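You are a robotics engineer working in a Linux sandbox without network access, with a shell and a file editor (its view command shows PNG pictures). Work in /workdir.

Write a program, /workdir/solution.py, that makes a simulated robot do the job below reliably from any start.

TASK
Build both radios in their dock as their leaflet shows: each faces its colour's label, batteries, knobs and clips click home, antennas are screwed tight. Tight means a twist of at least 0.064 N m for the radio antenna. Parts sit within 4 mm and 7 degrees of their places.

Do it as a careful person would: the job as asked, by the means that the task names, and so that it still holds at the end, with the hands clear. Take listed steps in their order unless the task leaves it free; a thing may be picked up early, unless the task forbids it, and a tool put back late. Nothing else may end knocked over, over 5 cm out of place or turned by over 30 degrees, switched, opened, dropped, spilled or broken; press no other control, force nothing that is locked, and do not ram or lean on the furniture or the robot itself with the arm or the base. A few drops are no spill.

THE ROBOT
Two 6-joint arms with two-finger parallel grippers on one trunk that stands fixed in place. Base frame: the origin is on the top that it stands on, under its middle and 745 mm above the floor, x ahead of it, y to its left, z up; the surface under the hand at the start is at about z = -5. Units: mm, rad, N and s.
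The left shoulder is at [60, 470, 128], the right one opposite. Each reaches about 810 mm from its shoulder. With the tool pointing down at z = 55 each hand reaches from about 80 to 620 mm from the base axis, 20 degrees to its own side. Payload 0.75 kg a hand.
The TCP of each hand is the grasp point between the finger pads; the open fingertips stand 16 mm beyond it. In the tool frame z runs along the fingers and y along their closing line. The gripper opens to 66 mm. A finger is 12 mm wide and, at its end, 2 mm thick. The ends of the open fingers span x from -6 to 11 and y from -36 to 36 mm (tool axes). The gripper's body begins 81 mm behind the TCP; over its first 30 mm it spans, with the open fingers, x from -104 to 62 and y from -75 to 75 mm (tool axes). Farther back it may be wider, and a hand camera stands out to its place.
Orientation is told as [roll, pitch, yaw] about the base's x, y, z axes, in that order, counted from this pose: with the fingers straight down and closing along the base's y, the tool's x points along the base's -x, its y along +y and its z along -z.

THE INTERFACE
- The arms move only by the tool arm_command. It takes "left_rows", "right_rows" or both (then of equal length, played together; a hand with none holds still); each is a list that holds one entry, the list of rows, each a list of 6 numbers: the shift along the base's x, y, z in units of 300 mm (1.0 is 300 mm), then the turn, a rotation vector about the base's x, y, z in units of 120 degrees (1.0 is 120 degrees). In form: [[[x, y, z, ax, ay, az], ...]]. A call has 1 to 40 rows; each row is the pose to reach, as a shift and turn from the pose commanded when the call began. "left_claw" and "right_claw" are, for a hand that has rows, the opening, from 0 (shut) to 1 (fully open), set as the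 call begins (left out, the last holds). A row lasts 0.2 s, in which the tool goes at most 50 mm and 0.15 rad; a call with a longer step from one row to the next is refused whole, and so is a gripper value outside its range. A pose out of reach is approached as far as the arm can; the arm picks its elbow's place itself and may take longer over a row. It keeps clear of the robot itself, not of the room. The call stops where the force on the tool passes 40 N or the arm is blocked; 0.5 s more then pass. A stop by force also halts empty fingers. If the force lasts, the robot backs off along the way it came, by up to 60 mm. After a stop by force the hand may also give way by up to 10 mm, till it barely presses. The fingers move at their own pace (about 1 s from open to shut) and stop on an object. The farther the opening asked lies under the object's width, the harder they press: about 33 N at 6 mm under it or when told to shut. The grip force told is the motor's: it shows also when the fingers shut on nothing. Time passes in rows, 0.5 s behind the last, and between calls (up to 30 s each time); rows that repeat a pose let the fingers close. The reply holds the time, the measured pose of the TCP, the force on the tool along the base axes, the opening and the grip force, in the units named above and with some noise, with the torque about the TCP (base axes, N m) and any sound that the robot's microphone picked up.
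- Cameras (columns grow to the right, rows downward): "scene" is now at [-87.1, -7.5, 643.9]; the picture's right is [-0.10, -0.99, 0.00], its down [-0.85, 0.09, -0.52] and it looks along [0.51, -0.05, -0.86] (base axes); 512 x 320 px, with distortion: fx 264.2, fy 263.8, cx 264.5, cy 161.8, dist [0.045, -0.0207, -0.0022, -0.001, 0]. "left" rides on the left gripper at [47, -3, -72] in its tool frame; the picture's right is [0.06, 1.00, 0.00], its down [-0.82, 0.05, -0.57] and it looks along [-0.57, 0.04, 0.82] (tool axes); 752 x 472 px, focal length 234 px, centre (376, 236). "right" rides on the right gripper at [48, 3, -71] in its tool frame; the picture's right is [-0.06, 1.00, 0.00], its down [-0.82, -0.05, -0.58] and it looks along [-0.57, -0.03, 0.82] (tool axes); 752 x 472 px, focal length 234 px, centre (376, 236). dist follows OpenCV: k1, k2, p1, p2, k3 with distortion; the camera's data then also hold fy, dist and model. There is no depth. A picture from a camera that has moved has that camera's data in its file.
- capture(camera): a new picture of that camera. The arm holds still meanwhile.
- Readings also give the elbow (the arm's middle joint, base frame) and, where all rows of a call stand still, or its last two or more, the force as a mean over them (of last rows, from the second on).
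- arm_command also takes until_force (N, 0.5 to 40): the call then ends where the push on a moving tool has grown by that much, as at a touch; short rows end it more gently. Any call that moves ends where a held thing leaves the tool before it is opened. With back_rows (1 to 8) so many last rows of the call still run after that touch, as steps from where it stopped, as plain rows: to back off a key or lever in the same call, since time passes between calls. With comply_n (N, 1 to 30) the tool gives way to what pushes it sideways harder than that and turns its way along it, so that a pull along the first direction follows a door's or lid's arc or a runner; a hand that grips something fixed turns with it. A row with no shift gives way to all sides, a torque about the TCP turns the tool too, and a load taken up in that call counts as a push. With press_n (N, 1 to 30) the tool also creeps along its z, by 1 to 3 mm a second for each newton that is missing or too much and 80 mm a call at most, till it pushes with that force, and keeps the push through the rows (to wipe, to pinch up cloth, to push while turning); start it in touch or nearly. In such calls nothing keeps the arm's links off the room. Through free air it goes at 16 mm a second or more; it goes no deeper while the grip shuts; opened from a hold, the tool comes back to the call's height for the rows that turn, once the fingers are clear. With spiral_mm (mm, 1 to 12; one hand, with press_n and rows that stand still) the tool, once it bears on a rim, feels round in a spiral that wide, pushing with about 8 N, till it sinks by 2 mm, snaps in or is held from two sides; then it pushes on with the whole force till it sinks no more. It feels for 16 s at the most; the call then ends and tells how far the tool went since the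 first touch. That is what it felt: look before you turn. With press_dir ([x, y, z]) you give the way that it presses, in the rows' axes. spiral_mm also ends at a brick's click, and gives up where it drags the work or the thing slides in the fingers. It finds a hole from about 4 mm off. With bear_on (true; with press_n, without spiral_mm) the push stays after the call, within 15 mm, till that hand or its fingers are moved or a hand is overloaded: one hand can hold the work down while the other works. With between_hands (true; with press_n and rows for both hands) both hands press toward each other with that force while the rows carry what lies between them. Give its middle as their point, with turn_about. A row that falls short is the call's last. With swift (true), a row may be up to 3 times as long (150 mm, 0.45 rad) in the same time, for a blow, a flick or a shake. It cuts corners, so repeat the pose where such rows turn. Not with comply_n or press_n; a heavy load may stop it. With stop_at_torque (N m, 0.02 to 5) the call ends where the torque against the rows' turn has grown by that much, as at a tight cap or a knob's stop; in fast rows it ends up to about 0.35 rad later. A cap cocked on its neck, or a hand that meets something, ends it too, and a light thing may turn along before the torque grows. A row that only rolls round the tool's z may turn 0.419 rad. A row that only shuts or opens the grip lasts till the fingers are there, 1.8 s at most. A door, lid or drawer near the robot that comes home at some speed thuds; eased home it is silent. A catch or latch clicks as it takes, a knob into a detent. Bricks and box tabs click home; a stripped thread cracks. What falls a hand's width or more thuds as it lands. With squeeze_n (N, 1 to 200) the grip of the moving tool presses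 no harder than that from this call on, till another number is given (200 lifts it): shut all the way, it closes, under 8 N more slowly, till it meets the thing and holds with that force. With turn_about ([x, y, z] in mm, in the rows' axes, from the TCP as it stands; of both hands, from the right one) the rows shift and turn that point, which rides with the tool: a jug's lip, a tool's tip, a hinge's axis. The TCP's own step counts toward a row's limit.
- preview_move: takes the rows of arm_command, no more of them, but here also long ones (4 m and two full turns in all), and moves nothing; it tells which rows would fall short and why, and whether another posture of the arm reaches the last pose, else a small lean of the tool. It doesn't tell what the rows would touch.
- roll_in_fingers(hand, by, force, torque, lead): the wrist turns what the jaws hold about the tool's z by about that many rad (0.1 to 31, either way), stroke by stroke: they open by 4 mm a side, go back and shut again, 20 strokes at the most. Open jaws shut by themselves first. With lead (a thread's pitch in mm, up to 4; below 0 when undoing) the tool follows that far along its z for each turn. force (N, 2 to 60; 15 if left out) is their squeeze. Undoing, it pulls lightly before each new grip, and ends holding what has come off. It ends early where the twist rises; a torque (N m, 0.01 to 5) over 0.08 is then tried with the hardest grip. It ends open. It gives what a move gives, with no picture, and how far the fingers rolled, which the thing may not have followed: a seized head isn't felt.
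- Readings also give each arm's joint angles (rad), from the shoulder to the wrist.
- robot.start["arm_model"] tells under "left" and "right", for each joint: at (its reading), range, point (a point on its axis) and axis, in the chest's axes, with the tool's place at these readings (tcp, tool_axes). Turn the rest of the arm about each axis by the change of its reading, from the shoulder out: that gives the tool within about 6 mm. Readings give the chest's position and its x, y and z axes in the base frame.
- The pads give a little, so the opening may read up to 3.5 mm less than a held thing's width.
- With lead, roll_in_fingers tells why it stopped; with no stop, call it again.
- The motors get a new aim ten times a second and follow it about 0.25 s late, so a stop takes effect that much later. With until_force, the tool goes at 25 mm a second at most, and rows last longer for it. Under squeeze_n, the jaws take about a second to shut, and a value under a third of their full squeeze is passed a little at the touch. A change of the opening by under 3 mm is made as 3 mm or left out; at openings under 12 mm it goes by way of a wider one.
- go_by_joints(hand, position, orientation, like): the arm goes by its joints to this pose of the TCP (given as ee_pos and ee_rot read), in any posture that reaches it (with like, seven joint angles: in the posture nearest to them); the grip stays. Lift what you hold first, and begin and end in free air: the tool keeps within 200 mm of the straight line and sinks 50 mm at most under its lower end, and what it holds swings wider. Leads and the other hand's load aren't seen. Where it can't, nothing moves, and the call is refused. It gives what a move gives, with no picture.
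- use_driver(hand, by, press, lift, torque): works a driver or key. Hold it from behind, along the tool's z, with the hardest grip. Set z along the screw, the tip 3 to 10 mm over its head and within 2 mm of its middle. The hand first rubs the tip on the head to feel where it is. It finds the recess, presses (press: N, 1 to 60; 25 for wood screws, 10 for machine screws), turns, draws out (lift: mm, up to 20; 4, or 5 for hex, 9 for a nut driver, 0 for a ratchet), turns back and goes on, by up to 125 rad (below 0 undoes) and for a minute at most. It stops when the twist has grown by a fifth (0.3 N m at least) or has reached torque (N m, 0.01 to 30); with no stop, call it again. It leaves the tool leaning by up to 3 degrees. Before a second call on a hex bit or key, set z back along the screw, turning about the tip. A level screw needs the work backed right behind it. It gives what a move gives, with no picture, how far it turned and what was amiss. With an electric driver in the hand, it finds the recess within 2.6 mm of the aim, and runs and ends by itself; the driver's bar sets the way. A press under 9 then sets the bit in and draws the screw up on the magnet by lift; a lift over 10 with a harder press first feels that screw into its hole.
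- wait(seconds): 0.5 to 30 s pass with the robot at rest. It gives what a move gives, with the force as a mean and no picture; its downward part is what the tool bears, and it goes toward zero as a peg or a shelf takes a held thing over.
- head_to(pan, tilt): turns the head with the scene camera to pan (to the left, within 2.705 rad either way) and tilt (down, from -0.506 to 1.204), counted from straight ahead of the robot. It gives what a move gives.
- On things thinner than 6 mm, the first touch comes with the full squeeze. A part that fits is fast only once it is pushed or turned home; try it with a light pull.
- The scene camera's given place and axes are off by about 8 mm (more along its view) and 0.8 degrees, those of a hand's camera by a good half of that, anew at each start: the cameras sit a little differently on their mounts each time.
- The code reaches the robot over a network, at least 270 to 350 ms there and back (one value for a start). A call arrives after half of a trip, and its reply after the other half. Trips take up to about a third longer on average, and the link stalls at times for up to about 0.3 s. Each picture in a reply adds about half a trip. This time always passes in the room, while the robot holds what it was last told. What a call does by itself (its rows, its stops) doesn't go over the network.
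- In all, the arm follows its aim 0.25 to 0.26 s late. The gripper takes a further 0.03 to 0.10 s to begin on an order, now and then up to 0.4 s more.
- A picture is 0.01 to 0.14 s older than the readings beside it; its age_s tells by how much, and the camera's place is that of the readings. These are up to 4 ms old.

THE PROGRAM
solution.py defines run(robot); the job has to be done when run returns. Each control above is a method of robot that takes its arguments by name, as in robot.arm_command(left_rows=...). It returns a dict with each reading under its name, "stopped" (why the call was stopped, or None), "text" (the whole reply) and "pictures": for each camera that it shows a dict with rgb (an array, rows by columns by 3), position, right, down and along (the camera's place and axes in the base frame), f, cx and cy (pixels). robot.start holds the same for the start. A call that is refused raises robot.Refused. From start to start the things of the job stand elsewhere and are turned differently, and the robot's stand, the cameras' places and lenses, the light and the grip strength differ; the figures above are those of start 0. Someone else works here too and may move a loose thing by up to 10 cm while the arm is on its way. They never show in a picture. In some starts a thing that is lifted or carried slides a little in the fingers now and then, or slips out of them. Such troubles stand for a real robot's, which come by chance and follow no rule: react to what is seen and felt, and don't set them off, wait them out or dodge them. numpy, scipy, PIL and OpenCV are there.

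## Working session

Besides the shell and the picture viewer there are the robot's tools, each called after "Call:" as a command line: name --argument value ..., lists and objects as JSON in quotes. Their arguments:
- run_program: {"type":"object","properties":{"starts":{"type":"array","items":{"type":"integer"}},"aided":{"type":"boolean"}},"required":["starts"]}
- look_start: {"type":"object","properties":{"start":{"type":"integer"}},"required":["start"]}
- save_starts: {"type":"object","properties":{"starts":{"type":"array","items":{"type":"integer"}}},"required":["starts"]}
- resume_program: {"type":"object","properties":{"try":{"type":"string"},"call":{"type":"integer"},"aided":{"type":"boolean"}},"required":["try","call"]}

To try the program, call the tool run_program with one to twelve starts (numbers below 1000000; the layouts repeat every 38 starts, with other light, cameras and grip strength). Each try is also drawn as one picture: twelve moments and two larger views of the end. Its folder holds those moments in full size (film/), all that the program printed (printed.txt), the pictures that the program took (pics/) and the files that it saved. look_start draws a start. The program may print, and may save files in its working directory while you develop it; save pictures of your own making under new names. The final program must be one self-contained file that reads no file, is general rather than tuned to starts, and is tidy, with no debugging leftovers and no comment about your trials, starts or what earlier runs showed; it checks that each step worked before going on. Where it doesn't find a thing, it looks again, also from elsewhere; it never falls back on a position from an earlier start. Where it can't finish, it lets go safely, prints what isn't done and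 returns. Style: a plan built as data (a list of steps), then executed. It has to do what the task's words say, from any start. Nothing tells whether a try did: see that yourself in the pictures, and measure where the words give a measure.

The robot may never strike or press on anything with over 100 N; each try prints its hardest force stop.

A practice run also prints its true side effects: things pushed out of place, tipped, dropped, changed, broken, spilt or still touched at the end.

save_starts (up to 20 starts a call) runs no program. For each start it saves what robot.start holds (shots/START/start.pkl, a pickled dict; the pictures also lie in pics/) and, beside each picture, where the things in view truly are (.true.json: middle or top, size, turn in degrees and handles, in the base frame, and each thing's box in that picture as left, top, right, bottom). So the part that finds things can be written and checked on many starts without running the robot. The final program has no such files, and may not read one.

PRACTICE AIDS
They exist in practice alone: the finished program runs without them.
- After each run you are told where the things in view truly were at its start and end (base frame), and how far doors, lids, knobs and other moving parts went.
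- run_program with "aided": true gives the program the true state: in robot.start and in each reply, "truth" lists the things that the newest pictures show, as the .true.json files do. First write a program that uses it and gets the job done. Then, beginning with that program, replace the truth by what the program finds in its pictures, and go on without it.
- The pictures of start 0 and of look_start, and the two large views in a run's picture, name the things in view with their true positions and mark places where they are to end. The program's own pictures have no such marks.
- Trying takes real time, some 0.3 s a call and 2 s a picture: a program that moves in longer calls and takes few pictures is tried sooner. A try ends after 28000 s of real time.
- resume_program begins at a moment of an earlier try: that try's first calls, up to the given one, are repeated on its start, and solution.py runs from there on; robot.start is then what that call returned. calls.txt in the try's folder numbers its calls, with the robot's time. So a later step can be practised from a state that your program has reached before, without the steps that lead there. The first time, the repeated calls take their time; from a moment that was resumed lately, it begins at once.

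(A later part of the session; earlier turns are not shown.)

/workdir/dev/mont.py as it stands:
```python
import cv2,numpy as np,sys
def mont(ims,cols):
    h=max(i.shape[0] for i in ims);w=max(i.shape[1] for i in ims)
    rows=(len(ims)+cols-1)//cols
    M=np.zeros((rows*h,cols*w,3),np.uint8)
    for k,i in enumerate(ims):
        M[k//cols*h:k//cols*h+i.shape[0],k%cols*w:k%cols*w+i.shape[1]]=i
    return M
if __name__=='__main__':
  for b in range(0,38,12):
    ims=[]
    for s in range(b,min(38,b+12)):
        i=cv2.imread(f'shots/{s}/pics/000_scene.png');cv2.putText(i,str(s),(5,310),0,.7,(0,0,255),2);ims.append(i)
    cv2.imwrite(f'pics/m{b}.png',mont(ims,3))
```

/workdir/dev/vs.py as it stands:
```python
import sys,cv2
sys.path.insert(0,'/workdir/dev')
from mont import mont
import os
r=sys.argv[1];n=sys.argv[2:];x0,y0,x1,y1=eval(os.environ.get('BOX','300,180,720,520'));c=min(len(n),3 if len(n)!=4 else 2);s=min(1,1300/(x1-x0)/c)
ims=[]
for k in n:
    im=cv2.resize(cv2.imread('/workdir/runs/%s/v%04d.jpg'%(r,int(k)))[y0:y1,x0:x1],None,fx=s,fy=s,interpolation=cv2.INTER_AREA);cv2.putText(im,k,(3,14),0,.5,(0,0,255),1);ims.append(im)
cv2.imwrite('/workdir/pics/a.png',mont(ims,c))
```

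```bash
cd /workdir && cat src/d_arm.py; grep -n "^==\|^!!\|FAILED" runs/036_start24/trace.txt | tail -30
```

```text
# ---------------------------------------------------------------- an arm

UPPER_ARM, FOREARM, HAND = np.array([59.55, 0, 300]), 300.0, 199.7
EASY_SPAN = 584.0  # from shoulder to wrist
LOWEST = np.array([-3.0, -1.7, .47, -2.6, .3, -2.97])
HIGHEST = np.array([3.0, 1.17, 2.95, 2.6, 2.1, 2.97])
EASY_RANGE = (-2.9, -1.6, .7, -2.5, .35, -2.9), (2.9, 1.1, 2.9, 2.5, 1.78, 2.9)  # for the turning points of a way
SAG = np.array([0, -.017, -.007, 0, 0, 0])  # by how much a joint's aim has to lead it against gravity
FRICTION = np.array([.002, .010, .005, .0025, .003, .002])  # and against friction, either way
STIFFNESS = np.array([43, 265, 227, 10, 37, 10]) * 1000.0  # N mm per rad
DOWN = np.diag([-1.0, 1, -1])


def links(joints):
    """Elbow and tool pose, seen from the shoulder."""
    q = np.moveaxis(np.asarray(joints), -1, 0)[..., None]
    waist = rot(Z * q[0])
    elbow, forearm = waist @ rot(Y * q[1]) @ UPPER_ARM, waist @ rot(Y * (q[1] + q[2]))
    hand = forearm @ rot(Z * q[3]) @ rot(Y * q[4]) @ rot(Z * q[5])
    return elbow, pose(elbow + forearm[..., 2] * FOREARM + hand[..., 2] * HAND, hand)


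def joints_for(tool):
    """The joint angles for a tool pose seen from the shoulder; out of reach, the elbow comes out straight."""
    x, y, z = np.moveaxis(tool[..., :3, 3] - tool[..., :3, 2] * HAND, -1, 0)
    span, upper, crank = np.sqrt(x * x + y * y + z * z), length(UPPER_ARM), np.arctan2(UPPER_ARM[0], UPPER_ARM[2])
    waist = np.arctan2(y, x)
    lean = np.arctan2(np.hypot(x, y), z)
    lean -= np.arccos(np.clip((upper ** 2 + span ** 2 - FOREARM ** 2) / (2 * upper * span), -1, 1))
    bend = np.arccos(np.clip((span ** 2 - upper ** 2 - FOREARM ** 2) / (2 * upper * FOREARM), -1, 1))
    m = (rot(Z * waist[..., None]) @ rot(Y * (lean + bend)[..., None])).swapaxes(-1, -2) @ tool[..., :3, :3]
    return np.stack([waist, lean - crank, bend + crank, np.arctan2(m[..., 1, 2], m[..., 0, 2]),
                     np.arccos(np.clip(m[..., 2, 2], -1, 1)), np.arctan2(m[..., 2, 1], -m[..., 2, 0])], -1)


def within_limits(joints):
    bracket_free = (joints[..., 4] < 1.8) | (np.abs(joints[..., 5]) < 2.1)
    return ((joints > LOWEST) & (joints < HIGHEST)).all(-1) & bracket_free


class Calibration:
    """Learns from the hand's pictures where the shoulder, the joints' zeros and the camera truly are."""

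    LOOSE = np.r_[[12] * 3, [1.2 * DEG] * 3, np.array([.1, 1, 1, 4, 2, 2]) * DEG, [4] * 3, [.7 * DEG] * 3]
    NOISE = doubt(.35, .08)

    def __init__(self, shoulder, mount):
        self.nominal = shoulder, mount
        self.errors, self.spread = np.zeros(18), np.diag(self.LOOSE ** 2)
        self.sightings, self.finger_sighting = [], None

    def shoulder(self, errors=None):
        return moved(self.nominal[0], (self.errors if errors is None else errors)[..., :6])

    def mount(self, errors=None):
        return moved(self.nominal[1], (self.errors if errors is None else errors)[..., 12:])

    def tool(self, joints, errors=None):
        errors = self.errors if errors is None else errors
        return self.shoulder(errors) @ links(joints + errors[..., 6:12])[1]

    def elbow(self, joints):
        return carry(self.shoulder(), links(joints + self.errors[6:12])[0])

    def camera(self, joints, errors=None):
        return self.tool(joints, errors) @ self.mount(errors)

    def joints(self, tool):
        return joints_for(inv(self.shoulder()) @ tool) - self.errors[6:12]

    def slopes(self, model):
        """How a pose that depends on the errors changes with each of them (... x 6 x 18)."""
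        trials = self.errors + np.diag(self.LOOSE) * 1e-3
        here = model(self.errors)
        steps = change(here, model(trials.reshape((18,) + (1,) * (here.ndim - 2) + (18,))))
        return np.moveaxis(steps, 0, -1) / (self.LOOSE * 1e-3)

    def camera_doubt(self, joints):
        slopes = self.slopes(lambda errors: self.camera(joints, errors))
        return slopes @ self.spread @ slopes.T + self.NOISE

    def add(self, joints, camera, system):
        """Takes in that the camera was found at that pose, with the normal equations that held it there."""
        self.sightings.append((joints, camera, np.linalg.solve(np.eye(6) + system[:, :6] @ self.NOISE, system)))
        self.solve()

    def add_fingers(self, mount, system):
        self.finger_sighting = mount, np.linalg.solve(np.eye(6) + system[:, :6] @ doubt(.15, .03), system)
        self.solve()

    def solve(self):
        joints, cameras, systems = (np.array(column) for column in zip(*self.sightings))
        terms = [(lambda errors: self.camera(joints, errors), cameras, systems)]
        if self.finger_sighting:
            terms.append((lambda errors: self.mount(errors) @ np.eye(4)[None], *(a[None] for a in self.finger_sighting)))
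        for robust in (0, 1, 1):
            matrix, vector = np.diag(self.LOOSE ** -2.0), -self.errors / self.LOOSE ** 2
            for model, found, system in terms:
                miss, slopes = change(found, model(self.errors))[..., None], self.slopes(model)
                strain = system[..., :6] @ miss
                trusted = slopes.swapaxes(1, 2) / (1 + robust * (miss * strain).sum(1) / 20)[..., None]
                matrix += (trusted @ system[..., :6] @ slopes).sum(0)
                vector += (trusted @ (system[..., 6:] - strain)).sum(0)[:, 0]
            self.spread = np.linalg.inv(matrix)
            self.errors = self.errors + self.spread @ vector


class Arm:
    """One arm: its readings, its moves in the dock's frame and its camera."""

    def __init__(self, robot, side):
        self.robot, self.side, self.name = robot, side, "left" if side < 0 else "right"
        self.shoulder = pose((60, -470 * side, 128))
        self.snaps = self.pops = 0  # heard as parts click home, and as they come loose again
        self.read(robot.start)
        self.lead = np.clip(0, SAG - FRICTION, SAG + FRICTION)  # of each joint's aim over the joint
        self.mount = inv(self.shoulder @ links(self.joints)[1]) @ camera_pose(robot.start["pictures"][self.name])
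        self.rest = joints_for(pose((210, 0, 170), DOWN))
        self.model = self.base = self.load = self.grasp = None

    def read(self, reply):
        turn = Rotation.from_euler("xyz", reply[self.name + "_ee_rot"]).as_matrix() @ DOWN
        self.joints = joints_for(inv(self.shoulder) @ pose(reply[self.name + "_ee_pos"], turn))
        self.gap, self.force = reply[self.name + "_finger_gap"], np.array(reply[self.name + "_wrist_force"])
        self.twist = -turn[:, 2] @ reply[self.name + "_moment"]
        heard = str(reply.get("heard"))
        self.snaps, self.pops = self.snaps + heard.count("snap"), self.pops + heard.count("pop")
        return reply

    @property
    def clicks(self):
        return self.snaps - self.pops

    @property
    def tool(self):
        return self.model.tool(self.joints)

    def eased(self, tool):
        """The tool pose, leaned toward the shoulder about its fingertips where the arm would else be stretched."""
        outward = tool[..., :3, 3] - self.model.shoulder()[:3, 3]
        lean = np.clip((length(outward - tool[..., :3, 2] * HAND) - EASY_SPAN) / (.85 * HAND), 0, .4)
        step = np.concatenate([0 * outward, unit(np.cross(outward, Z)) * lean[..., None]], -1)
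        return moved(tool @ pose(PINCH), step) @ pose(-PINCH)

    def command(self, rows, gap=None, **options):
        """Plays the rows; returns why they were stopped, or None."""
        if gap is not None:
            options[self.name + "_claw"] = float(np.clip(gap / OPEN, 0, 1))
        try:
            return self.read(self.robot.arm_command(**{self.name + "_rows": [rows.tolist()]}, **options))["stopped"]
        except self.robot.Refused as refusal:
            raise Setback(str(refusal)) from refusal

    def follow(self, path, gap=None, dwell=1, push=None):
        """Goes through these joint angles, one a row, aiming ahead of each joint by what it trails.

        A move that is to end in touch has a push: so many newtons are to bear straight down at its end.
        """
        steps = np.diff([self.joints, *path], axis=0)
        aims = path + SAG + FRICTION * np.sign(steps) * (np.abs(steps) > 5e-4)
        if push:
            levers = (links(path[-1])[1][2, 3] - links(path[-1] + 1e-3 * np.eye(6))[1][:, 2, 3]) / 1e-3
            aims += np.linspace(.5, 1, len(aims) + 1)[1:, None] * push * levers / STIFFNESS
        jump = change(links(self.joints + self.lead)[1], links(aims[0])[1])
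        ramp = np.linspace(self.joints + self.lead, aims[0], int(max(length(jump[:3]) / 47, length(jump[3:]) / .14)) + 2)
        aims = np.vstack([ramp[1:-1], aims] + [aims[-1]] * dwell)
        for batch in (aims[k:k + 40] for k in range(0, max(len(aims) - 1, 1), 39)):
            rows = change(links(self.joints + self.lead)[1], links(batch)[1]) / np.repeat([300, 120 * DEG], 3)
            stopped = self.command(rows, gap)
            self.lead = np.clip(0 if stopped else batch[-1] - self.joints, SAG - FRICTION, SAG + FRICTION)
            if stopped and push is None:
                raise Setback("the %s arm was %s" % (self.name, stopped))
            if stopped:
                return
        sliding = np.abs(steps[-2:].sum(0)) > 2 * FRICTION + .005
        self.lead = np.where(sliding, aims[-1] - path[-1], self.lead) if push is None else aims[-1] - self.joints

    def paced(self, corners, speed=34.0):
        """Rows along straight pieces between joint angles, gathering and losing speed gently."""
        corners = [self.joints, *corners]
        fine = np.vstack([np.linspace(a, b, 40) for a, b in zip(corners, corners[1:])])
        steps = change(links(fine[:-1])[1], links(fine[1:])[1])
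        cost = np.max([length(steps[:, :3]) / speed, length(steps[:, 3:]) / .115, np.abs(np.diff(fine, axis=0)).max(1) / .16], 0)
        way = np.r_[0, np.cumsum(cost + 1e-9)]
        count = int(way[-1] + 1.9)
        pace = np.minimum(1, .55 * np.minimum(np.arange(count) + 1, count - np.arange(count)))
        marks = np.cumsum(pace) / pace.sum() * way[-1]
        return np.stack([np.interp(marks, way, column) for column in fine.T], 1)

    def line(self, goal, start=None):
        """Joint angles along the straight line of the tool to a pose."""
        start = self.tool if start is None else start
        step = change(start, goal)
        count = int(max(length(step[:3]) / 8, length(step[3:]) / .08)) + 1
        return self.model.joints(moved(start, np.linspace(0, 1, count + 1)[1:, None] * step))

    def slide(self, goal, speed=12.0, **options):
        return self.follow(self.paced(self.line(goal), speed), **options)

    def trim(self, goal, point, within=.7, height=1.5):
        """Brings a point of the tool to where the goal has it; the outer joints, which stick least, do the last bit."""
        target, outer = carry(goal, point), np.eye(6)[2:5]
        for _ in range(6):
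            miss = target - carry(self.tool, point)
            if length(miss[:2]) > 3.5 or length(change(self.tool, goal)[3:]) > 1.5 * DEG:
                self.slide(goal)
            elif length(miss[:2]) > within or abs(miss[2]) > height:
                slopes = (carry(self.model.tool(self.joints + 1e-3 * outer), [point])[:, 0] - target + miss) / 1e-3
                used = slice(0 if abs(miss[2]) > .7 * height or abs(goal[2, 2]) < .9 else 1, 3)
                weight = np.array([1, 1, .5])
                step = np.linalg.lstsq((slopes[used] * weight).T, miss * weight, rcond=.1)[0] @ outer[used]
                self.follow([self.joints + .8 * step])
            else:
                break
        _ > 3 and trace("trim", _, target - carry(self.tool, point), change(self.tool, goal)[3:] / DEG)  # DEBUG

    def roll(self, angle, pace, **options):
        """Turns the hand about its own axis, by so many rad a row."""
        axis, count = links(self.joints + self.lead)[1][:3, 2], int(abs(angle) / pace) + 1
        turns = rotvec(rot(np.minimum(np.arange(1, count + 3) / count, 1)[:, None] * angle * axis))
        return self.command(np.c_[0 * turns, turns / (120 * DEG)], **options)

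    def grip(self, gap, **options):
        self.command(np.zeros((2, 6)), gap, **options)

    def capture(self):
        """A view from the hand's camera at the pose that the calibration expects."""
        picture = self.robot.capture(camera=self.name)["pictures"][self.name]
        view = View(picture, self.model.camera(self.joints))
        view.blind = view.cover(fingers_at(self.tool, self.gap), 4 if self.model.finger_sighting else 14)
        view.arm, view.joints = self, self.joints
        return view
123:== grey knob 1 right 5.33 (125 90 0.1) (0 0 1) lean [33, 60] (14.8, 26.8, 1.5) 
129:== grey knob 1 right 1.55 last (0 0 1) lean [0, 1] (14.8, 26.8, 0.0) 
145:== red knob -1 left 1.74 (-100 -90 -0.3) (0 0 1) lean [12, 15] (14.2, 26.2, 0.0) 
151:== red knob -1 right 2.49 last (0 0 1) lean [0, 1] (14.2, 26.2, 0.0) 
168:== red knob 1 right 2.03 last (0 0 1) lean [3, 0] (14.2, 26.2, 0.0) 
186:== clip -1 left 2.55 (-197.9 -47.1 -7.4) (0.7 -0.7 0.3) lean [19, 18] (30, 42, 0.5) 
192:== clip -1 right 3.3 (325 -28 7) (0 0 1) lean [57, 15] (30, 42, 0.5) 
198:== clip -1 right 10.79 (63.4 -166.5 -8.2) (-0.1 -1 0.1) lean [7, 7] (32.5, 42, 0) SKEW
205:== clip -1 right 9.58 (55.2 -167.9 -17.1) (0.1 -0.9 0.3) lean [3, 3] (26.5, 36, 0) SKEW
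212:== clip -1 right 9.57 (47.1 -170.3 -17.3) (0.4 -0.9 0.3) lean [2, 2] (26.5, 36, 0) SKEW
219:== clip -1 right 9.6 (40.1 -174.5 -17.3) (0.6 -0.8 0.3) lean [2, 2] (26.5, 36, 0) SKEW
226:== clip -1 right 9.61 (69.9 -212.4 -17.3) (-0.9 0.4 0.3) lean [2, 2] (26.5, 36, 0) SKEW
233:== clip -1 right 9.54 (14.4 -184.7 -17.4) (0.8 0.6 0.3) lean [2, 2] (26.5, 36, 0) SKEW
240:== clip -1 right 9.52 (64.1 -168 -17.3) (-0.1 -0.9 0.3) lean [2, 2] (26.5, 36, 0) SKEW
247:== clip -1 right 9.59 (55.8 -167.9 -17.3) (0.1 -0.9 0.3) lean [2, 2] (26.5, 36, 0) SKEW
254:== clip -1 right 9.55 (47.6 -170.2 -17.3) (0.4 -0.9 0.3) lean [2, 2] (26.5, 36, 0) SKEW
261:== clip -1 right 9.58 (65.6 -219.8 -17.3) (-0.8 0.6 0.3) lean [2, 2] (26.5, 36, 0) SKEW
268:== clip -1 right 9.51 (34.4 -180.3 -17.3) (0.8 -0.6 0.3) lean [2, 2] (26.5, 36, 0) SKEW
275:== clip -1 right 9.71 (85.6 -219.9 -17.3) (-0.8 0.6 0.3) lean [2, 2] (26.5, 36, 0) SKEW
282:== clip -1 right 9.58 (34.5 -180.2 -17.3) (0.7 -0.6 0.3) lean [2, 2] (26.5, 36, 0) SKEW
289:== clip -1 right 9.71 (85.5 -220 -17.2) (-0.7 0.6 0.3) lean [2, 2] (26.5, 36, 0) SKEW
296:== clip -1 right 9.59 (34.5 -180.1 -17.3) (0.7 -0.6 0.3) lean [2, 2] (26.5, 36, 0) SKEW
303:== clip -1 right 9.66 (85.6 -219.7 -17.3) (-0.8 0.6 0.3) lean [2, 2] (26.5, 36, 0) SKEW
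310:== clip -1 right 9.58 (34.3 -180.4 -17.4) (0.8 -0.6 0.3) lean [2, 2] (26.5, 36, 0) SKEW
317:== clip -1 right 9.69 (86 -219.3 -17.3) (-0.8 0.6 0.3) lean [2, 2] (26.5, 36, 0) SKEW
324:== clip -1 right 9.6 (34 -180.9 -17.4) (0.8 -0.6 0.3) lean [2, 2] (26.5, 36, 0) SKEW
331:== clip -1 right 9.73 (29.8 -188.3 -17.3) (0.9 -0.3 0.3) lean [2, 2] (26.5, 36, 0) SKEW
338:== clip -1 right 9.73 (27.9 -196.5 -17.3) (0.9 -0.1 0.3) lean [2, 2] (26.5, 36, 0) SKEW
345:== clip -1 right 9.71 (85.2 -179.8 -17.2) (-0.7 -0.6 0.3) lean [2, 2] (26.5, 36, 0) SKEW
351:FAILED 8 the clip could not be turned the right way
```

```bash
cd /workdir && grep -v "entered" runs/036_start13/trace.txt | cut -c1-190 | sed -n 20,140p
```

```text
  #55 yellow body 0.93 true (-139.3 98.3 -0.5) err (-0.3 0.9 0.3) tilt 0/1
  confirm 0.73 127.61 
  gripped 21.4 (-0.2 0 -1.1 0 0.1 0)
  #62 yellow body 0.85 moved (-0.2 0 -0.9 0.1 0.1 -0.2) true (-50.9 -2.8 84.5) err (0.1 1.7 0.8) tilt 1/1
  #64 yellow body 0.85 moved (-0.1 0 0.1 0.2 0 0) true (-48.4 -0.8 42.5) err (0 1.2 1.1) tilt 1/0
  lowered (1.1 0.4 1.1 0 0.3 -0.1) (2.2 -4.2 8.7) inf
  #73 yellow body 0.90 true (-49.8 -0.6 19.5) err (-0.1 1.5 0.5) tilt 0/1
cpu 79.04
saved state1.pkl at call 73
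  found blue body (193.7 -48.5 60) 0.65/0.84 tilt 0 err 1.7
== blue body 1 right 1.09 last (0 0 1) lean [0, 0] (22, 34, 0.0) 
  #82 blue body 0.93 true (194.4 -47.6 -0.5) err (-0.5 -0.6 1.5) tilt 0/0
  confirm 0.74 101.37 
  gripped 21.4 (0.4 0 0.7 0.1 0.2 0)
  #90 blue body 0.91 moved (0.3 -0.1 -0.9 -0.4 0 -0.4) true (51.1 0.7 80.5) err (0.3 -0.5 1.3) tilt 0/1
  #92 blue body 0.94 moved (0 -0.1 -0.1 0 0 0.2) true (49.5 2.6 48.5) err (-0.2 -0.1 1.2) tilt 1/0
  lowered (0.2 0.3 1.6 0 0 0.2) (0.6 2.2 14.6) inf
  #101 blue body 0.81 true (50.4 0.7 19.5) err (-0.5 0.3 0.5) tilt 0/0
cpu 83.21
saved state2.pkl at call 101
== battery -1 left 3.83 (-149.9 -9.9 -0.6) (0 0 1) lean [15, 75] (48, 60, 1.5) 
  #104 battery 0.89 true (-118.8 -27 7.9) err (0.1 0.1 1.1) tilt 90/91
  confirm 0.91 207.12 
  gripped 47.4 (0.6 0 -1.3 0 0.1 0)
  #113 battery 0.99 moved (-0.2 0 -0.7 0.4 -0.1 -0.2) true (-150.3 -18 35.5) err (-0.4 0 -0.1) tilt 1/1
  parked (-2.1 0 0.9 -0.3 0 0.3) (-1.7 6.1 10.8)
== battery -1 left 1.63 last (0 0 1) lean [0, 1] (48, 60, 0.5) 
  #121 battery 0.98 true (-151.1 -9.4 -0.5) err (-0.4 0.1 0) tilt 0/0
  confirm 0.84 71.73 
  gripped 47.4 (-0.7 0 -0.6 -0.1 0.4 0)
  #128 battery 0.98 moved (0.2 0.1 -1.5 0.1 -0.2 0) true (-51 18.3 127.5) err (0 1.7 0.3) tilt 1/1
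  #128 yellow body 0.77 true (-49.8 -0.6 19.5) err (0 1.5 0.5) tilt 0/1
  #130 battery 1.00 moved (0 0 0 0.2 0.1 0.1) true (-50.1 11.1 112.5) err (0.3 1.4 0.2) tilt 1/1
  #130 yellow body 0.77 true (-49.9 -0.5 19.5) err (0.2 1.4 0.5) tilt 0/1
  lowered (-0.7 -0.5 9.8 0.1 -1.1 0) (-0.7 1.6 14.5) inf
  pressed 12 0 (-0.7 0.2 3.6 0.3 -0.8 0.3) (2.2 -3.5 9.9)
  [134 arm_command] heard: snap
  pressed 20 1 (-0.3 -0.1 0.3 0.3 -0.4 0.2) (1.6 -3.8 17.5)
  #138 battery 0.64 true (-49.2 9.7 46.5) err (-0.2 0.5 -0.4) tilt 1/1
cpu 87.13
saved state3.pkl at call 138
== battery 1 left 11.81 (-160.1 12.3 7.4) (0.3 1 0) lean [45, 45] (48, 54, 3.5) 
  #140 battery 0.30 true (4.3 108.3 8) err (-0.2 0.5 -0.3) tilt 90/91
  confirm 0.36 143.35 
! the battery is not where it was
!! the battery is not where it was
  found battery (41 94.4 9.1) 0.73/0.92 tilt 90 err 1.7
== battery 1 left 8.14 (-160.1 12.3 7.4) (0.3 1 0) lean [45, 45] (48, 54, 3.5) 
  #154 battery 0.22 true (4.2 108.1 7.6) err (0.5 0.5 1.4) tilt 90/90
  confirm 0.15 140.34 
! the battery is not where it was
!! the battery is not where it was
  found battery (40.8 94.6 8.6) 0.69/0.88 tilt 90 err 1.3
  found battery (41.1 94.6 9.5) 0.71/0.91 tilt 90 err 2.2
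== battery 1 left 9.21 (-160.1 12.3 7.4) (0.3 1 0) lean [45, 45] (48, 54, 3.5) 
  #174 battery 0.17 true (4.2 108.3 7.6) err (0.4 0.7 2) tilt 90/90
  confirm 0.12 142.69 
! the battery is not where it was
!! the battery is not where it was
  found battery (40.5 94.6 8.9) 0.59/0.84 tilt 90 err 1.5
  found battery (40.7 94.5 9.3) 0.68/0.84 tilt 90 err 1.9
== battery 1 left 8.83 (-160.1 12.3 7.4) (0.3 1 0) lean [45, 45] (48, 54, 3.5) 
  #219 battery 0.11 true (4.2 108.3 7.6) err (0.2 0.6 1.7) tilt 90/90
  confirm 0.13 142.55 
! the battery is not where it was
!! the battery is not where it was
  found battery (41 94.4 8.8) 0.78/0.93 tilt 90 err 1.5
     rejected battery (41 94.4 8.8) 0.78/0.92 tilt 90 err 1.5
== battery 1 left 9.25 (-160.1 12.3 7.4) (0.3 1 0) lean [45, 45] (48, 54, 3.5) 
  #234 battery 0.14 true (4.2 108.2 7.8) err (0.5 0.4 1.2) tilt 90/90
  confirm 0.14 140.84 
! the battery is not where it was
!! the battery is not where it was
  found battery (41 94.4 9) 0.80/0.95 tilt 90 err 1.7
     rejected battery (41 94.4 9.1) 0.80/0.94 tilt 90 err 1.7
== battery 1 left 9.48 (-160.1 12.3 7.4) (0.3 1 0) lean [45, 45] (48, 54, 3.5) 
  #249 battery 0.17 true (4.3 108.3 7.6) err (0.5 0.5 1.4) tilt 90/90
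  confirm 0.2 145.32 
! the battery is not where it was
!! the battery is not where it was
  found battery (40.1 94.4 7.7) 0.74/0.93 tilt 90 err 0.7
== battery 1 left 15.18 (-160.1 12.3 7.4) (0.3 1 0) lean [45, 45] (48, 54, 3.5) 
  #288 battery 0.77 true (4.3 108.3 7.6) err (-0.6 0.6 -0.3) tilt 90/90
  confirm 0.77 134.97 
  gripped 47.4 (0.4 0 -1.2 0.1 -0.1 0)
  #299 battery 0.82 moved (0.5 0 -0.3 -0.2 -0.4 -0.1) true (-156 9.4 59.9) err (0.3 0.4 0.2) tilt 89/89
  parked (-1.9 -1 0.7 -0.3 0 0.4) (-3.1 5.6 11.2)
== battery 1 left 3.8 (-149.9 70.1 -0.6) (0 0 1) lean [15, 75] (48, 60, 1.5) 
  #306 battery 0.99 true (-161.4 11.7 7.8) err (-0.6 0.5 0.5) tilt 90/90
  confirm 0.92 200.37 
  gripped 47.4 (0.1 0 -1.1 0.1 -0.3 0)
  #315 battery 0.99 moved (0.1 0 -0.4 0.2 0.2 0.2) true (-152.9 61.9 40.5) err (-0.3 0 -1.2) tilt 1/0
  parked (-3.1 0.6 -0.2 0.1 0.2 0.8) (-2 4.6 7.1)
== battery 1 left 1.71 last (0 0 1) lean [0, 1] (48, 60, 0.5) 
  #324 battery 1.00 true (-152.5 72.1 -0.5) err (-0.4 1.1 0) tilt 0/0
  confirm 0.88 74.3 
  gripped 47.4 (0.1 0 -1.6 0.1 0.3 0)
  #331 battery 0.97 moved (0 0 -1.2 0.1 -0.3 -0.2) true (70.3 20.4 131) err (0 1.2 0.3) tilt 16/16
  #331 blue body 0.90 true (50.3 0.3 19.5) err (0 1 0.5) tilt 0/0
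  #333 battery 1.00 moved (0 0 0 0 -0.1 0) true (32 9.9 106.5) err (0.6 1.4 0.8) tilt 1/1
  #333 blue body 0.79 true (49.2 0.1 19.5) err (1.3 0.6 0.5) tilt 0/0
trim 5 (15 1.2 4.3) (-0.1 0.6 0)
trim 5 (16.3 1.6 5.5) (0.2 0.2 0)
trim 5 (15.5 1.4 9) (0 0 -0.3)
  #360 battery 0.44 moved (-0.2 0 -1 0 1.8 0) true (30.8 7.4 103.5) err (4.8 0.2 -1.8) tilt 7/2
  #360 blue body 0.55 true (43.7 -1.7 22.5) err (6.8 2.9 -2.5) tilt 7/0
trim 5 (15.2 3.8 8.3) (-0.1 -0.1 0.3)
trim 5 (13.8 1.8 7.3) (0 0 0)
trim 5 (17.7 2 7) (0.1 -0.2 0)
  #388 battery 0.39 moved (0.1 -0.1 -2.7 -0.2 -0.2 0.1) true (31 9.9 108.5) err (4.2 1.5 -0.1) tilt 6/0
  #388 blue body 0.75 true (49.6 -1.3 19.5) err (1 2.1 0.5) tilt 0/1
trim 5 (13.6 0.1 5.5) (-0.2 0.1 -0.1)
trim 5 (11.6 2.5 4.6) (0.1 0.4 0.3)
trim 5 (14 1.7 6.1) (0.1 0.3 0)
  #413 battery 0.39 moved (0 0 -0.5 -0.2 0.1 0.2) true (31.2 8.9 103.5) err (3.3 1.8 0.5) tilt 7/1
  #413 blue body 0.44 true (43.8 -1.2 22.5) err (6.5 1.7 -2.5) tilt 6/0
trim 5 (10.9 1.5 5.1) (0 0 0.3)
trim 5 (13.4 0.3 5.2) (0.1 -0.1 0)
trim 5 (11.9 3.1 6) (0 0.1 0.1)
  #438 battery 0.51 moved (0 0 -0.1 -0.4 0.4 0.4) true (33.8 9.9 104.5) err (2.9 1.2 0.2) tilt 5/1
  #438 blue body 0.72 true (48.6 -1.3 20.5) err (0.8 1.4 -0.5) tilt 2/1
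```

```bash
cd /workdir && grep -n -B12 -A8 "force on the tool passed" runs/036_start25/trace.txt | cut -c1-420
```

```text
17-  #48 yellow body 0.77 true (-215.8 -22 0.5) err (-0.2 0.8 -0.3) tilt 0/0
18-  confirm 0.68 116.12 
19-  gripped 21.4 (-0.9 0 -1.1 0 0 0)
20-  #55 yellow body 0.85 moved (-0.7 -0.6 -1.3 -0.3 0.1 -0.3) true (-49.8 -0.5 82.5) err (0.5 0.5 0.2) tilt 0/1
21-  #57 yellow body 0.84 moved (-0.1 -0.1 0.1 0.2 0 0.1) true (-48.1 -2.1 49.5) err (0.2 0.1 0.5) tilt 0/0
22-trim 4 (-0.1 0.7 0.6) (0 0 0.3)
23-  entered (-0.7 -0.4 -5.7) (1.6 -2 0.8)
24-  lowered (-0.7 -0.5 0.6 0.1 0 -0.2) (0.4 -4 8.8) inf
25-  #67 yellow body 0.91 true (-51.1 -0.3 20.5) err (0.3 -0.1 -0.5) tilt 0/0
26-cpu 69.92
27-saved state1.pkl at call 67
28-== blue body 1 right 2.67 last (0 0 1) lean [13, 0] (22, 34, 0.5) 
29:  [69 arm_command] stopped in row 17 (right hand): the force on the tool passed its limit at 62 N (the readings are from after the stop); the commanded pose is now the measured one
30:! the right arm was stopped in row 17 (right hand): the force on the tool passed its limit at 62 N (the readings are from after the stop); the commanded pose is now the measured one
31:!! the right arm was stopped in row 17 (right hand): the force on the tool passed its limit at 62 N (the readings are from after the stop); the commanded pose is now the measured one
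32-== blue body 1 right 2.58 last (0 0 1) lean [13, 0] (22, 34, 0.5) 
33-! no free way for the right arm
34-!! no free way for the right arm
35-== blue body 1 right 2.73 last (0 0 1) lean [13, 0] (56, 66.0, 1.0) 
36-  #74 blue body 0.78 true (317.3 -120 -1.8) err (-0.3 0.1 1.1) tilt 14/14
37-  confirm 0.74 98.9 
38-  gripped 55.4 (0.5 0 0.2 0 0 0)
39-  #81 blue body 0.98 moved (0.7 -0.1 -0.8 -0.1 0.6 0.2) true (49.2 1.3 79.5) err (0.2 0.4 1.3) tilt 1/0
```

```bash
cd /workdir/dev && cat t_q.py; python t_q.py 036_start13 329 338 2>&1 | cut -c1-250; python vs.py 036_start13 140 154 288
```

```text
from t_mkb import *
run,a,z=sys.argv[1],int(sys.argv[2]),int(sys.argv[3])
L=stream(run);st=next(L)[2];arms=[Arm(R2(st),s) for s in SIDES]
for i,(n,kw,o) in enumerate(L,1):
    if i>z:break
    if n=='capture' or i<a:continue
    arm=arms['right_rows' in kw];arm.read(o);rows=np.array(kw[arm.name+'_rows'][0])
    print(i,arm.name,len(rows),'last',rows[-1]*np.repeat([300,120],3),'q',arm.joints,'real',np.array(o[arm.name+'_joint angles']),arm.force,arm.gap)
329 left 5 last [-0.78  1.29 30.07  0.01 -0.02 -0.16] q [-0.98  0.08  1.8  -0.05  1.26  2.43] real [ 0.98  0.08  0.    1.81  0.04  1.25 -2.43] [ 0.2 -1.1 -3.9] 47.4
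330 left 35 last [   7.97 -205.4    98.2     2.23  -30.54 -149.4 ] q [-1.18  0.57  0.8  -0.02  1.49 -1.42] real [1.18 0.57 0.   0.8  0.03 1.49 1.41] [  5.4 -12.9   2.7] 47.4
332 left 8 last [-10.26  10.43 -35.79  15.8    6.57  -0.96] q [-1.19  0.88  0.26 -0.02  1.99 -1.43] real [1.19 0.88 0.   0.26 0.02 1.98 1.43] [-2.9  5.4 -2.3] 47.4
334 left 3 last [ 2.26 -2.54 -4.86 -0.4   0.63  0.25] q [-1.18  0.86  0.31 -0.03  1.95 -1.43] real [1.18 0.86 0.   0.3  0.04 1.95 1.42] [-2.8  7.6  1.9] 47.4
335 left 3 last [-2.86  0.02 -3.12  0.85  0.48 -0.35] q [-1.18  0.89  0.25 -0.04  1.99 -1.43] real [1.18 0.89 0.   0.26 0.04 1.98 1.43] [-0.4  4.1  3.7] 47.4
336 left 3 last [-0.53 -0.88 -3.14  0.38 -0.15 -0.23] q [-1.18  0.92  0.2  -0.04  2.01 -1.43] real [1.18 0.9  0.   0.22 0.04 1.99 1.43] [0.7 1.7 4.9] 47.4
337 left 3 last [-1.78 -0.17 -4.47  0.68  0.39 -0.31] q [-1.18  0.88  0.28 -0.04  1.97 -1.42] real [1.18 0.87 0.   0.29 0.04 1.97 1.42] [-0.6  6.5  9.4] 47.4
338 left 3 last [-0.33 -2.15 -3.33  0.13 -0.12  0.05] q [-1.18  0.88  0.27 -0.04  1.97 -1.43] real [1.18 0.89 0.   0.24 0.04 1.99 1.43] [-0.4  4.4 13.1] 47.4
```

```bash
cd /workdir/dev && python t_q.py 036_start25 66 74 2>&1 | cut -c1-250; cat ../src/e_room.py
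```

```text
66 left 7 last [-0.34  1.13 56.15 -0.7  -0.26  0.03] q [-1.21  0.34  1.34  0.01  1.44  0.14] real [ 1.21  0.34  0.    1.33 -0.01  1.45 -0.14] [-0.5 -0.1 -4. ] 34.4
68 left 20 last [ 41.64 430.43 128.22   0.64   1.95  77.36] q [-0.01 -0.48  1.77  0.    1.82 -0.  ] real [ 0.01 -0.48  0.    1.77 -0.    1.83  0.  ] [3.4 0.2 3.6] 34.4
69 right 18 last [-104.05  124.77 -200.92    6.85   -6.21  -55.16] q [ 1.04 -0.72  2.53 -0.14  1.2   2.03] real [ 1.04 -0.73  0.    2.53 -0.14  1.2   2.03] [-0.9 -0.1  4.7] 34.2
70 right 3 last [ 0.65  1.12  3.26  0.74 -0.43  0.  ] q [ 1.03 -0.73  2.53 -0.13  1.2   2.03] real [ 1.03 -0.73  0.    2.53 -0.13  1.2   2.03] [ 2.6  2.6 -0.8] 34.0
71 right 2 last [0. 0. 0. 0. 0. 0.] q [ 1.04 -0.73  2.53 -0.13  1.21  2.03] real [ 1.04 -0.73  0.    2.53 -0.13  1.21  2.03] [ 0.4  0.  -2.1] 40.0
72 right 7 last [-13.32  -4.75  51.84   0.92  -0.18   0.56] q [ 1.09 -0.81  2.4  -0.13  1.41  2.06] real [ 1.09 -0.81  0.    2.4  -0.13  1.41  2.05] [ 0.8  0.5 -2.5] 40.0
73 right 17 last [ -5.83   5.07 -28.33 -18.83  -4.    88.41] q [ 1.17 -0.75  2.45 -0.15  1.37  0.58] real [ 1.17 -0.75  0.    2.45 -0.15  1.37  0.58] [0.9 0.3 2.5] 66.1


# ---------------------------------------------------------------- keeping clear

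def finger_balls():
    """Balls (x, y, z, radius) on the skin of a finger; y counts outward from the pad."""
    sections = np.array([(-70, -25, 25, 6, 30), (-50, -31, 30, 6, 28), (-35, -26, 24, 5, 25),
                         (-15, -16.5, 16.5, 3, 17), (0, -9, 13, 1.2, 10), (16, -2, 9, 0, 2.5)])
    balls = []
    for z in (16, 12, 8, 4, 0, -5, -10, -15, -22, -29, -36, -44, -52, -61):
        x0, x1, y0, y1 = (np.interp(z, sections[:, 0], column) for column in sections.T[1:])
        spacing = 6 - (z - 16) / 10
        across = [(x, y) for x in np.linspace(x0, x1, int((x1 - x0) / spacing) + 2) for y in (y0, y1)]
        along = [(x, y) for x in (x0, x1) for y in np.linspace(y0, y1, int((y1 - y0) / spacing) + 2)[1:-1]]
        balls += [(x, y, z, 0) for x, y in across + along]
    return np.array(balls)


FINGER_BALLS = finger_balls()
HAND_BALLS = np.array([(x, y, -85, 20) for x in (-22, 0, 22) for y in np.linspace(-63, 63, 7)]
                      + [(x, y, -115, 29) for x in (-54, -79, -104) for y in (-13, 13)]
                      + [(0, 0, z, 40) for z in (-115, -145, -175, -205)] + [(47, 0, -82, 19)])
FOREARM_SHARES, FOREARM_RADIUS = np.linspace(0, .9, 8)[:, None], 42.0
TRUNK = Shape(lathe(0, 0, [(-20, 58), (50, 58)], spacing=30), lathe(0, 0, [(0, 35), (700, 35)], spacing=30))
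ARM_BASE = Shape(box((-200, 104), (-104, 104), (-150, -107), spacing=50),
                 *[lathe(0, 0, [(-128, radius), (top, radius)], spacing=30) for top, radius in ((-98, 104), (-47, 78), (50, 58))])

# where the robot does not let a hand go, seen from that arm's shoulder
GUARDED = Thing(Shape(*[lathe(0, 0, [(-160, radius), (top, radius)], NONE, 12, 30) for top, radius in ((-41, 111), (70, 60))]))


def hand_balls(gap, load=None, grasp=None):
    """Groups of balls that stand for the hand, and for the shape that it holds by that grasp, in the tool's frame."""
    fingers = np.vstack([(FINGER_BALLS + (0, gap / 2, 0, 0)) * (1, s, 1, 1) for s in SIDES])
    groups = [HAND_BALLS, fingers[fingers[:, 2] > -12], fingers[fingers[:, 2] <= -12]]
    return groups + ([np.pad(carry(inv(grasp), load.points), ((0, 0), (0, 1)))] if load else [])


def room_for(centres, radii, things, within):
    """For each set of balls, how far it stays from the table and the things, up to `within`."""
    room = np.minimum((centres[..., 2] - radii).min(-1) - TABLE_Z, within)
    reach, columns = within + np.max(radii), np.ascontiguousarray(centres.swapaxes(1, 2))
    low, high = columns.min(2), columns.max(2)
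    for thing in things:
        corners = carry(thing.pose, list(itertools.product(*zip(thing.shape.low, thing.shape.high))))
        near = (room > -25) & (low < corners.max(0) + reach).all(1) & (high > corners.min(0) - reach).all(1)
        if near.any():
            room[near] = np.minimum(room[near], (thing.distance(centres[near], reach) - radii).min(-1))
    return room


def hand_room(tools, balls, things, within=15.0):
    room = np.full(len(tools), float(within))
    for group in balls:
        open_ = room > -25
        room[open_] = np.minimum(room[open_], room_for(carry(tools[open_], group[:, :3]), group[:, 3], things, within))
    return room


def forearm(arm, joints):
    elbows, wrists = arm.model.elbow(joints), carry(arm.model.tool(joints), [-Z * HAND])
    return elbows[:, None] * (1 - FOREARM_SHARES) + wrists * FOREARM_SHARES


def arm_room(arm, joints, balls, things, within=15.0):
    """For each posture, how far the hand and the forearm stay from the things and from the arm's own base."""
    if len(joints) > 1000:
        return np.concatenate([arm_room(arm, half, balls, things, within) for half in np.array_split(joints, 2)])
    room = np.minimum(hand_room(arm.model.tool(joints), balls, things, within),
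                      room_for(forearm(arm, joints), FOREARM_RADIUS, things, within))
    tools, hand = links(joints)[1], np.vstack(balls[:3])
    near = length(tools[:, :2, 3]) < 270
    if near.any():
        room[near] = np.minimum(room[near], 2 * (GUARDED.distance(carry(tools[near], hand[:, :3]), 50) - hand[:, 3]).min(1))
    return room


def arm_as_things(arm):
    """Coarse hulls around an arm's links, for the other arm to keep off."""
    star = np.array(list(itertools.product((-1, 1), repeat=3))) * .85
    balls, elbow = np.vstack(hand_balls(arm.gap)), arm.model.elbow(arm.joints)
    hand = carry(arm.tool, (balls[:, None, :3] + star * (balls[:, None, 3:] + 3)).reshape(-1, 3))
    limbs = [np.vstack([end + star * FOREARM_RADIUS for end in (elbow, other)])
             for other in (carry(arm.tool, -Z * HAND), arm.model.shoulder()[:3, 3])]
    return [Thing(Shape(Solid(corners, spacing=30))) for corners in [hand] + limbs]


def low_ways(arm, goal, count=500):
    """Ways to the goal for a load that should not have far to fall; the lowest and shortest come first."""
    shares, by_joints = np.linspace(0, 1, 21), arm.model.tool(np.linspace(arm.joints, goal, 21))
    start, end = by_joints[[0, -1]]
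    a, b, ways = start[:3, 3], end[:3, 3], []
    for k in range(count):
        bends = a + np.sort(DICE.uniform(-.3, 1.3, (2, 1)), 0).clip(0, 1) * (b - a)
        bends += DICE.uniform((-140, -140, 0), (140, 140, 170), (2, 3)) * DICE.uniform(0, 1, 3) * min(k / 100, 1)
        corners = np.array([a, *bends, b])
        marks = np.r_[0, np.cumsum(length(np.diff(corners, axis=0)) + 1)]
        places = np.stack([np.interp(shares * marks[-1], marks, column) for column in corners.T], 1)
        turns = (by_joints if k % 2 else moved(start, shares[:, None] * change(start, end)))[:, :3, :3]
        ways.append(((marks[-1] + 300) * places[:, 2].mean(), pose(places, turns)))
    joints = arm.model.joints(arm.eased(np.array([way for _, way in sorted(ways, key=lambda way: way[0])])))
    joints[:, 0], joints[:, -1] = arm.joints, goal
    return joints[within_limits(joints[:, 2:-2]).all(1) & (np.abs(np.diff(joints, axis=1)).max((1, 2)) < .45), 1:]


def find_way(arm, goal, balls, things):
    """Joint angles to pass on a free way to the goal, or None."""
    ends = np.array([arm.joints, goal])
    room_at_ends = np.minimum(arm_room(arm, ends, balls, things, 20) - 1.5, 18)
    tips = arm.model.tool(ends)[:, :3, 3]

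    def clear(joints):
        away = length(arm.model.tool(joints)[:, None, :3, 3] - tips)
        needed = np.minimum((room_at_ends + .15 * np.maximum(away - 10, 0)).min(1), 18)
        return (within_limits(joints) | (away.min(1) < 60)) & (arm_room(arm, joints, balls, things, 20) >= needed)

    def free(a, b):
        return clear(np.linspace(a, b, int(np.max(np.abs(b - a) * (6, 6, 5, 2, 2.5, 1.3)) * 6) + 2)).all()

    def raised(joints, by):
        higher = arm.model.joints(moved(arm.model.tool(joints), np.r_[Z * by, 0, 0, 0]))
        higher[[3, 5]] = np.where(np.abs(higher - joints)[[3, 5]].max() < 1, higher[[3, 5]], joints[[3, 5]])
        return higher.clip(*EASY_RANGE)

    if arm.load:
        ways = low_ways(arm, goal)
        for station in (9, 4, 14, 1, 17, 7, 12):
            ways = ways[clear(ways[:, station])] if len(ways) else ways
        for way in ways[:20]:
            if all(free(a, b) for a, b in zip([ends[0], *way], way)):
                return way
    if free(*ends):
        return [goal]
    for up, down in ((60, 0), (0, 60), (60, 60), (130, 0), (0, 130), (130, 60), (60, 130), (130, 130), (220, 220)):
        corners = [ends[0], raised(ends[0], up), raised(goal, down), goal]
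        if all(free(a, b) for a, b in zip(corners, corners[1:])):
            return corners[1:]
    trees = [[[end]] for end in ends]
    for k in range(1500):
        tree, other = trees[k % 2], trees[1 - k % 2]
        branch = tree[DICE.integers(len(tree))]
        twig = (raised(branch[-1], DICE.uniform(0, 200)) + DICE.normal(size=6) * (.2, .1, .1, .3, .1, .6) * DICE.uniform()
                + DICE.uniform(-.3, .4) * np.array([0, -1, 1, 0, 0, 0])).clip(*EASY_RANGE)
        if free(branch[-1], twig):
            tree.append([*branch, twig])
            for onward in sorted(other, key=lambda onward: length(onward[-1] - twig) + len(onward))[:2]:
                if free(twig, onward[-1]):
                    return (onward + tree[-1][::-1] if k % 2 else tree[-1] + onward[::-1])[1:]
    return None
```

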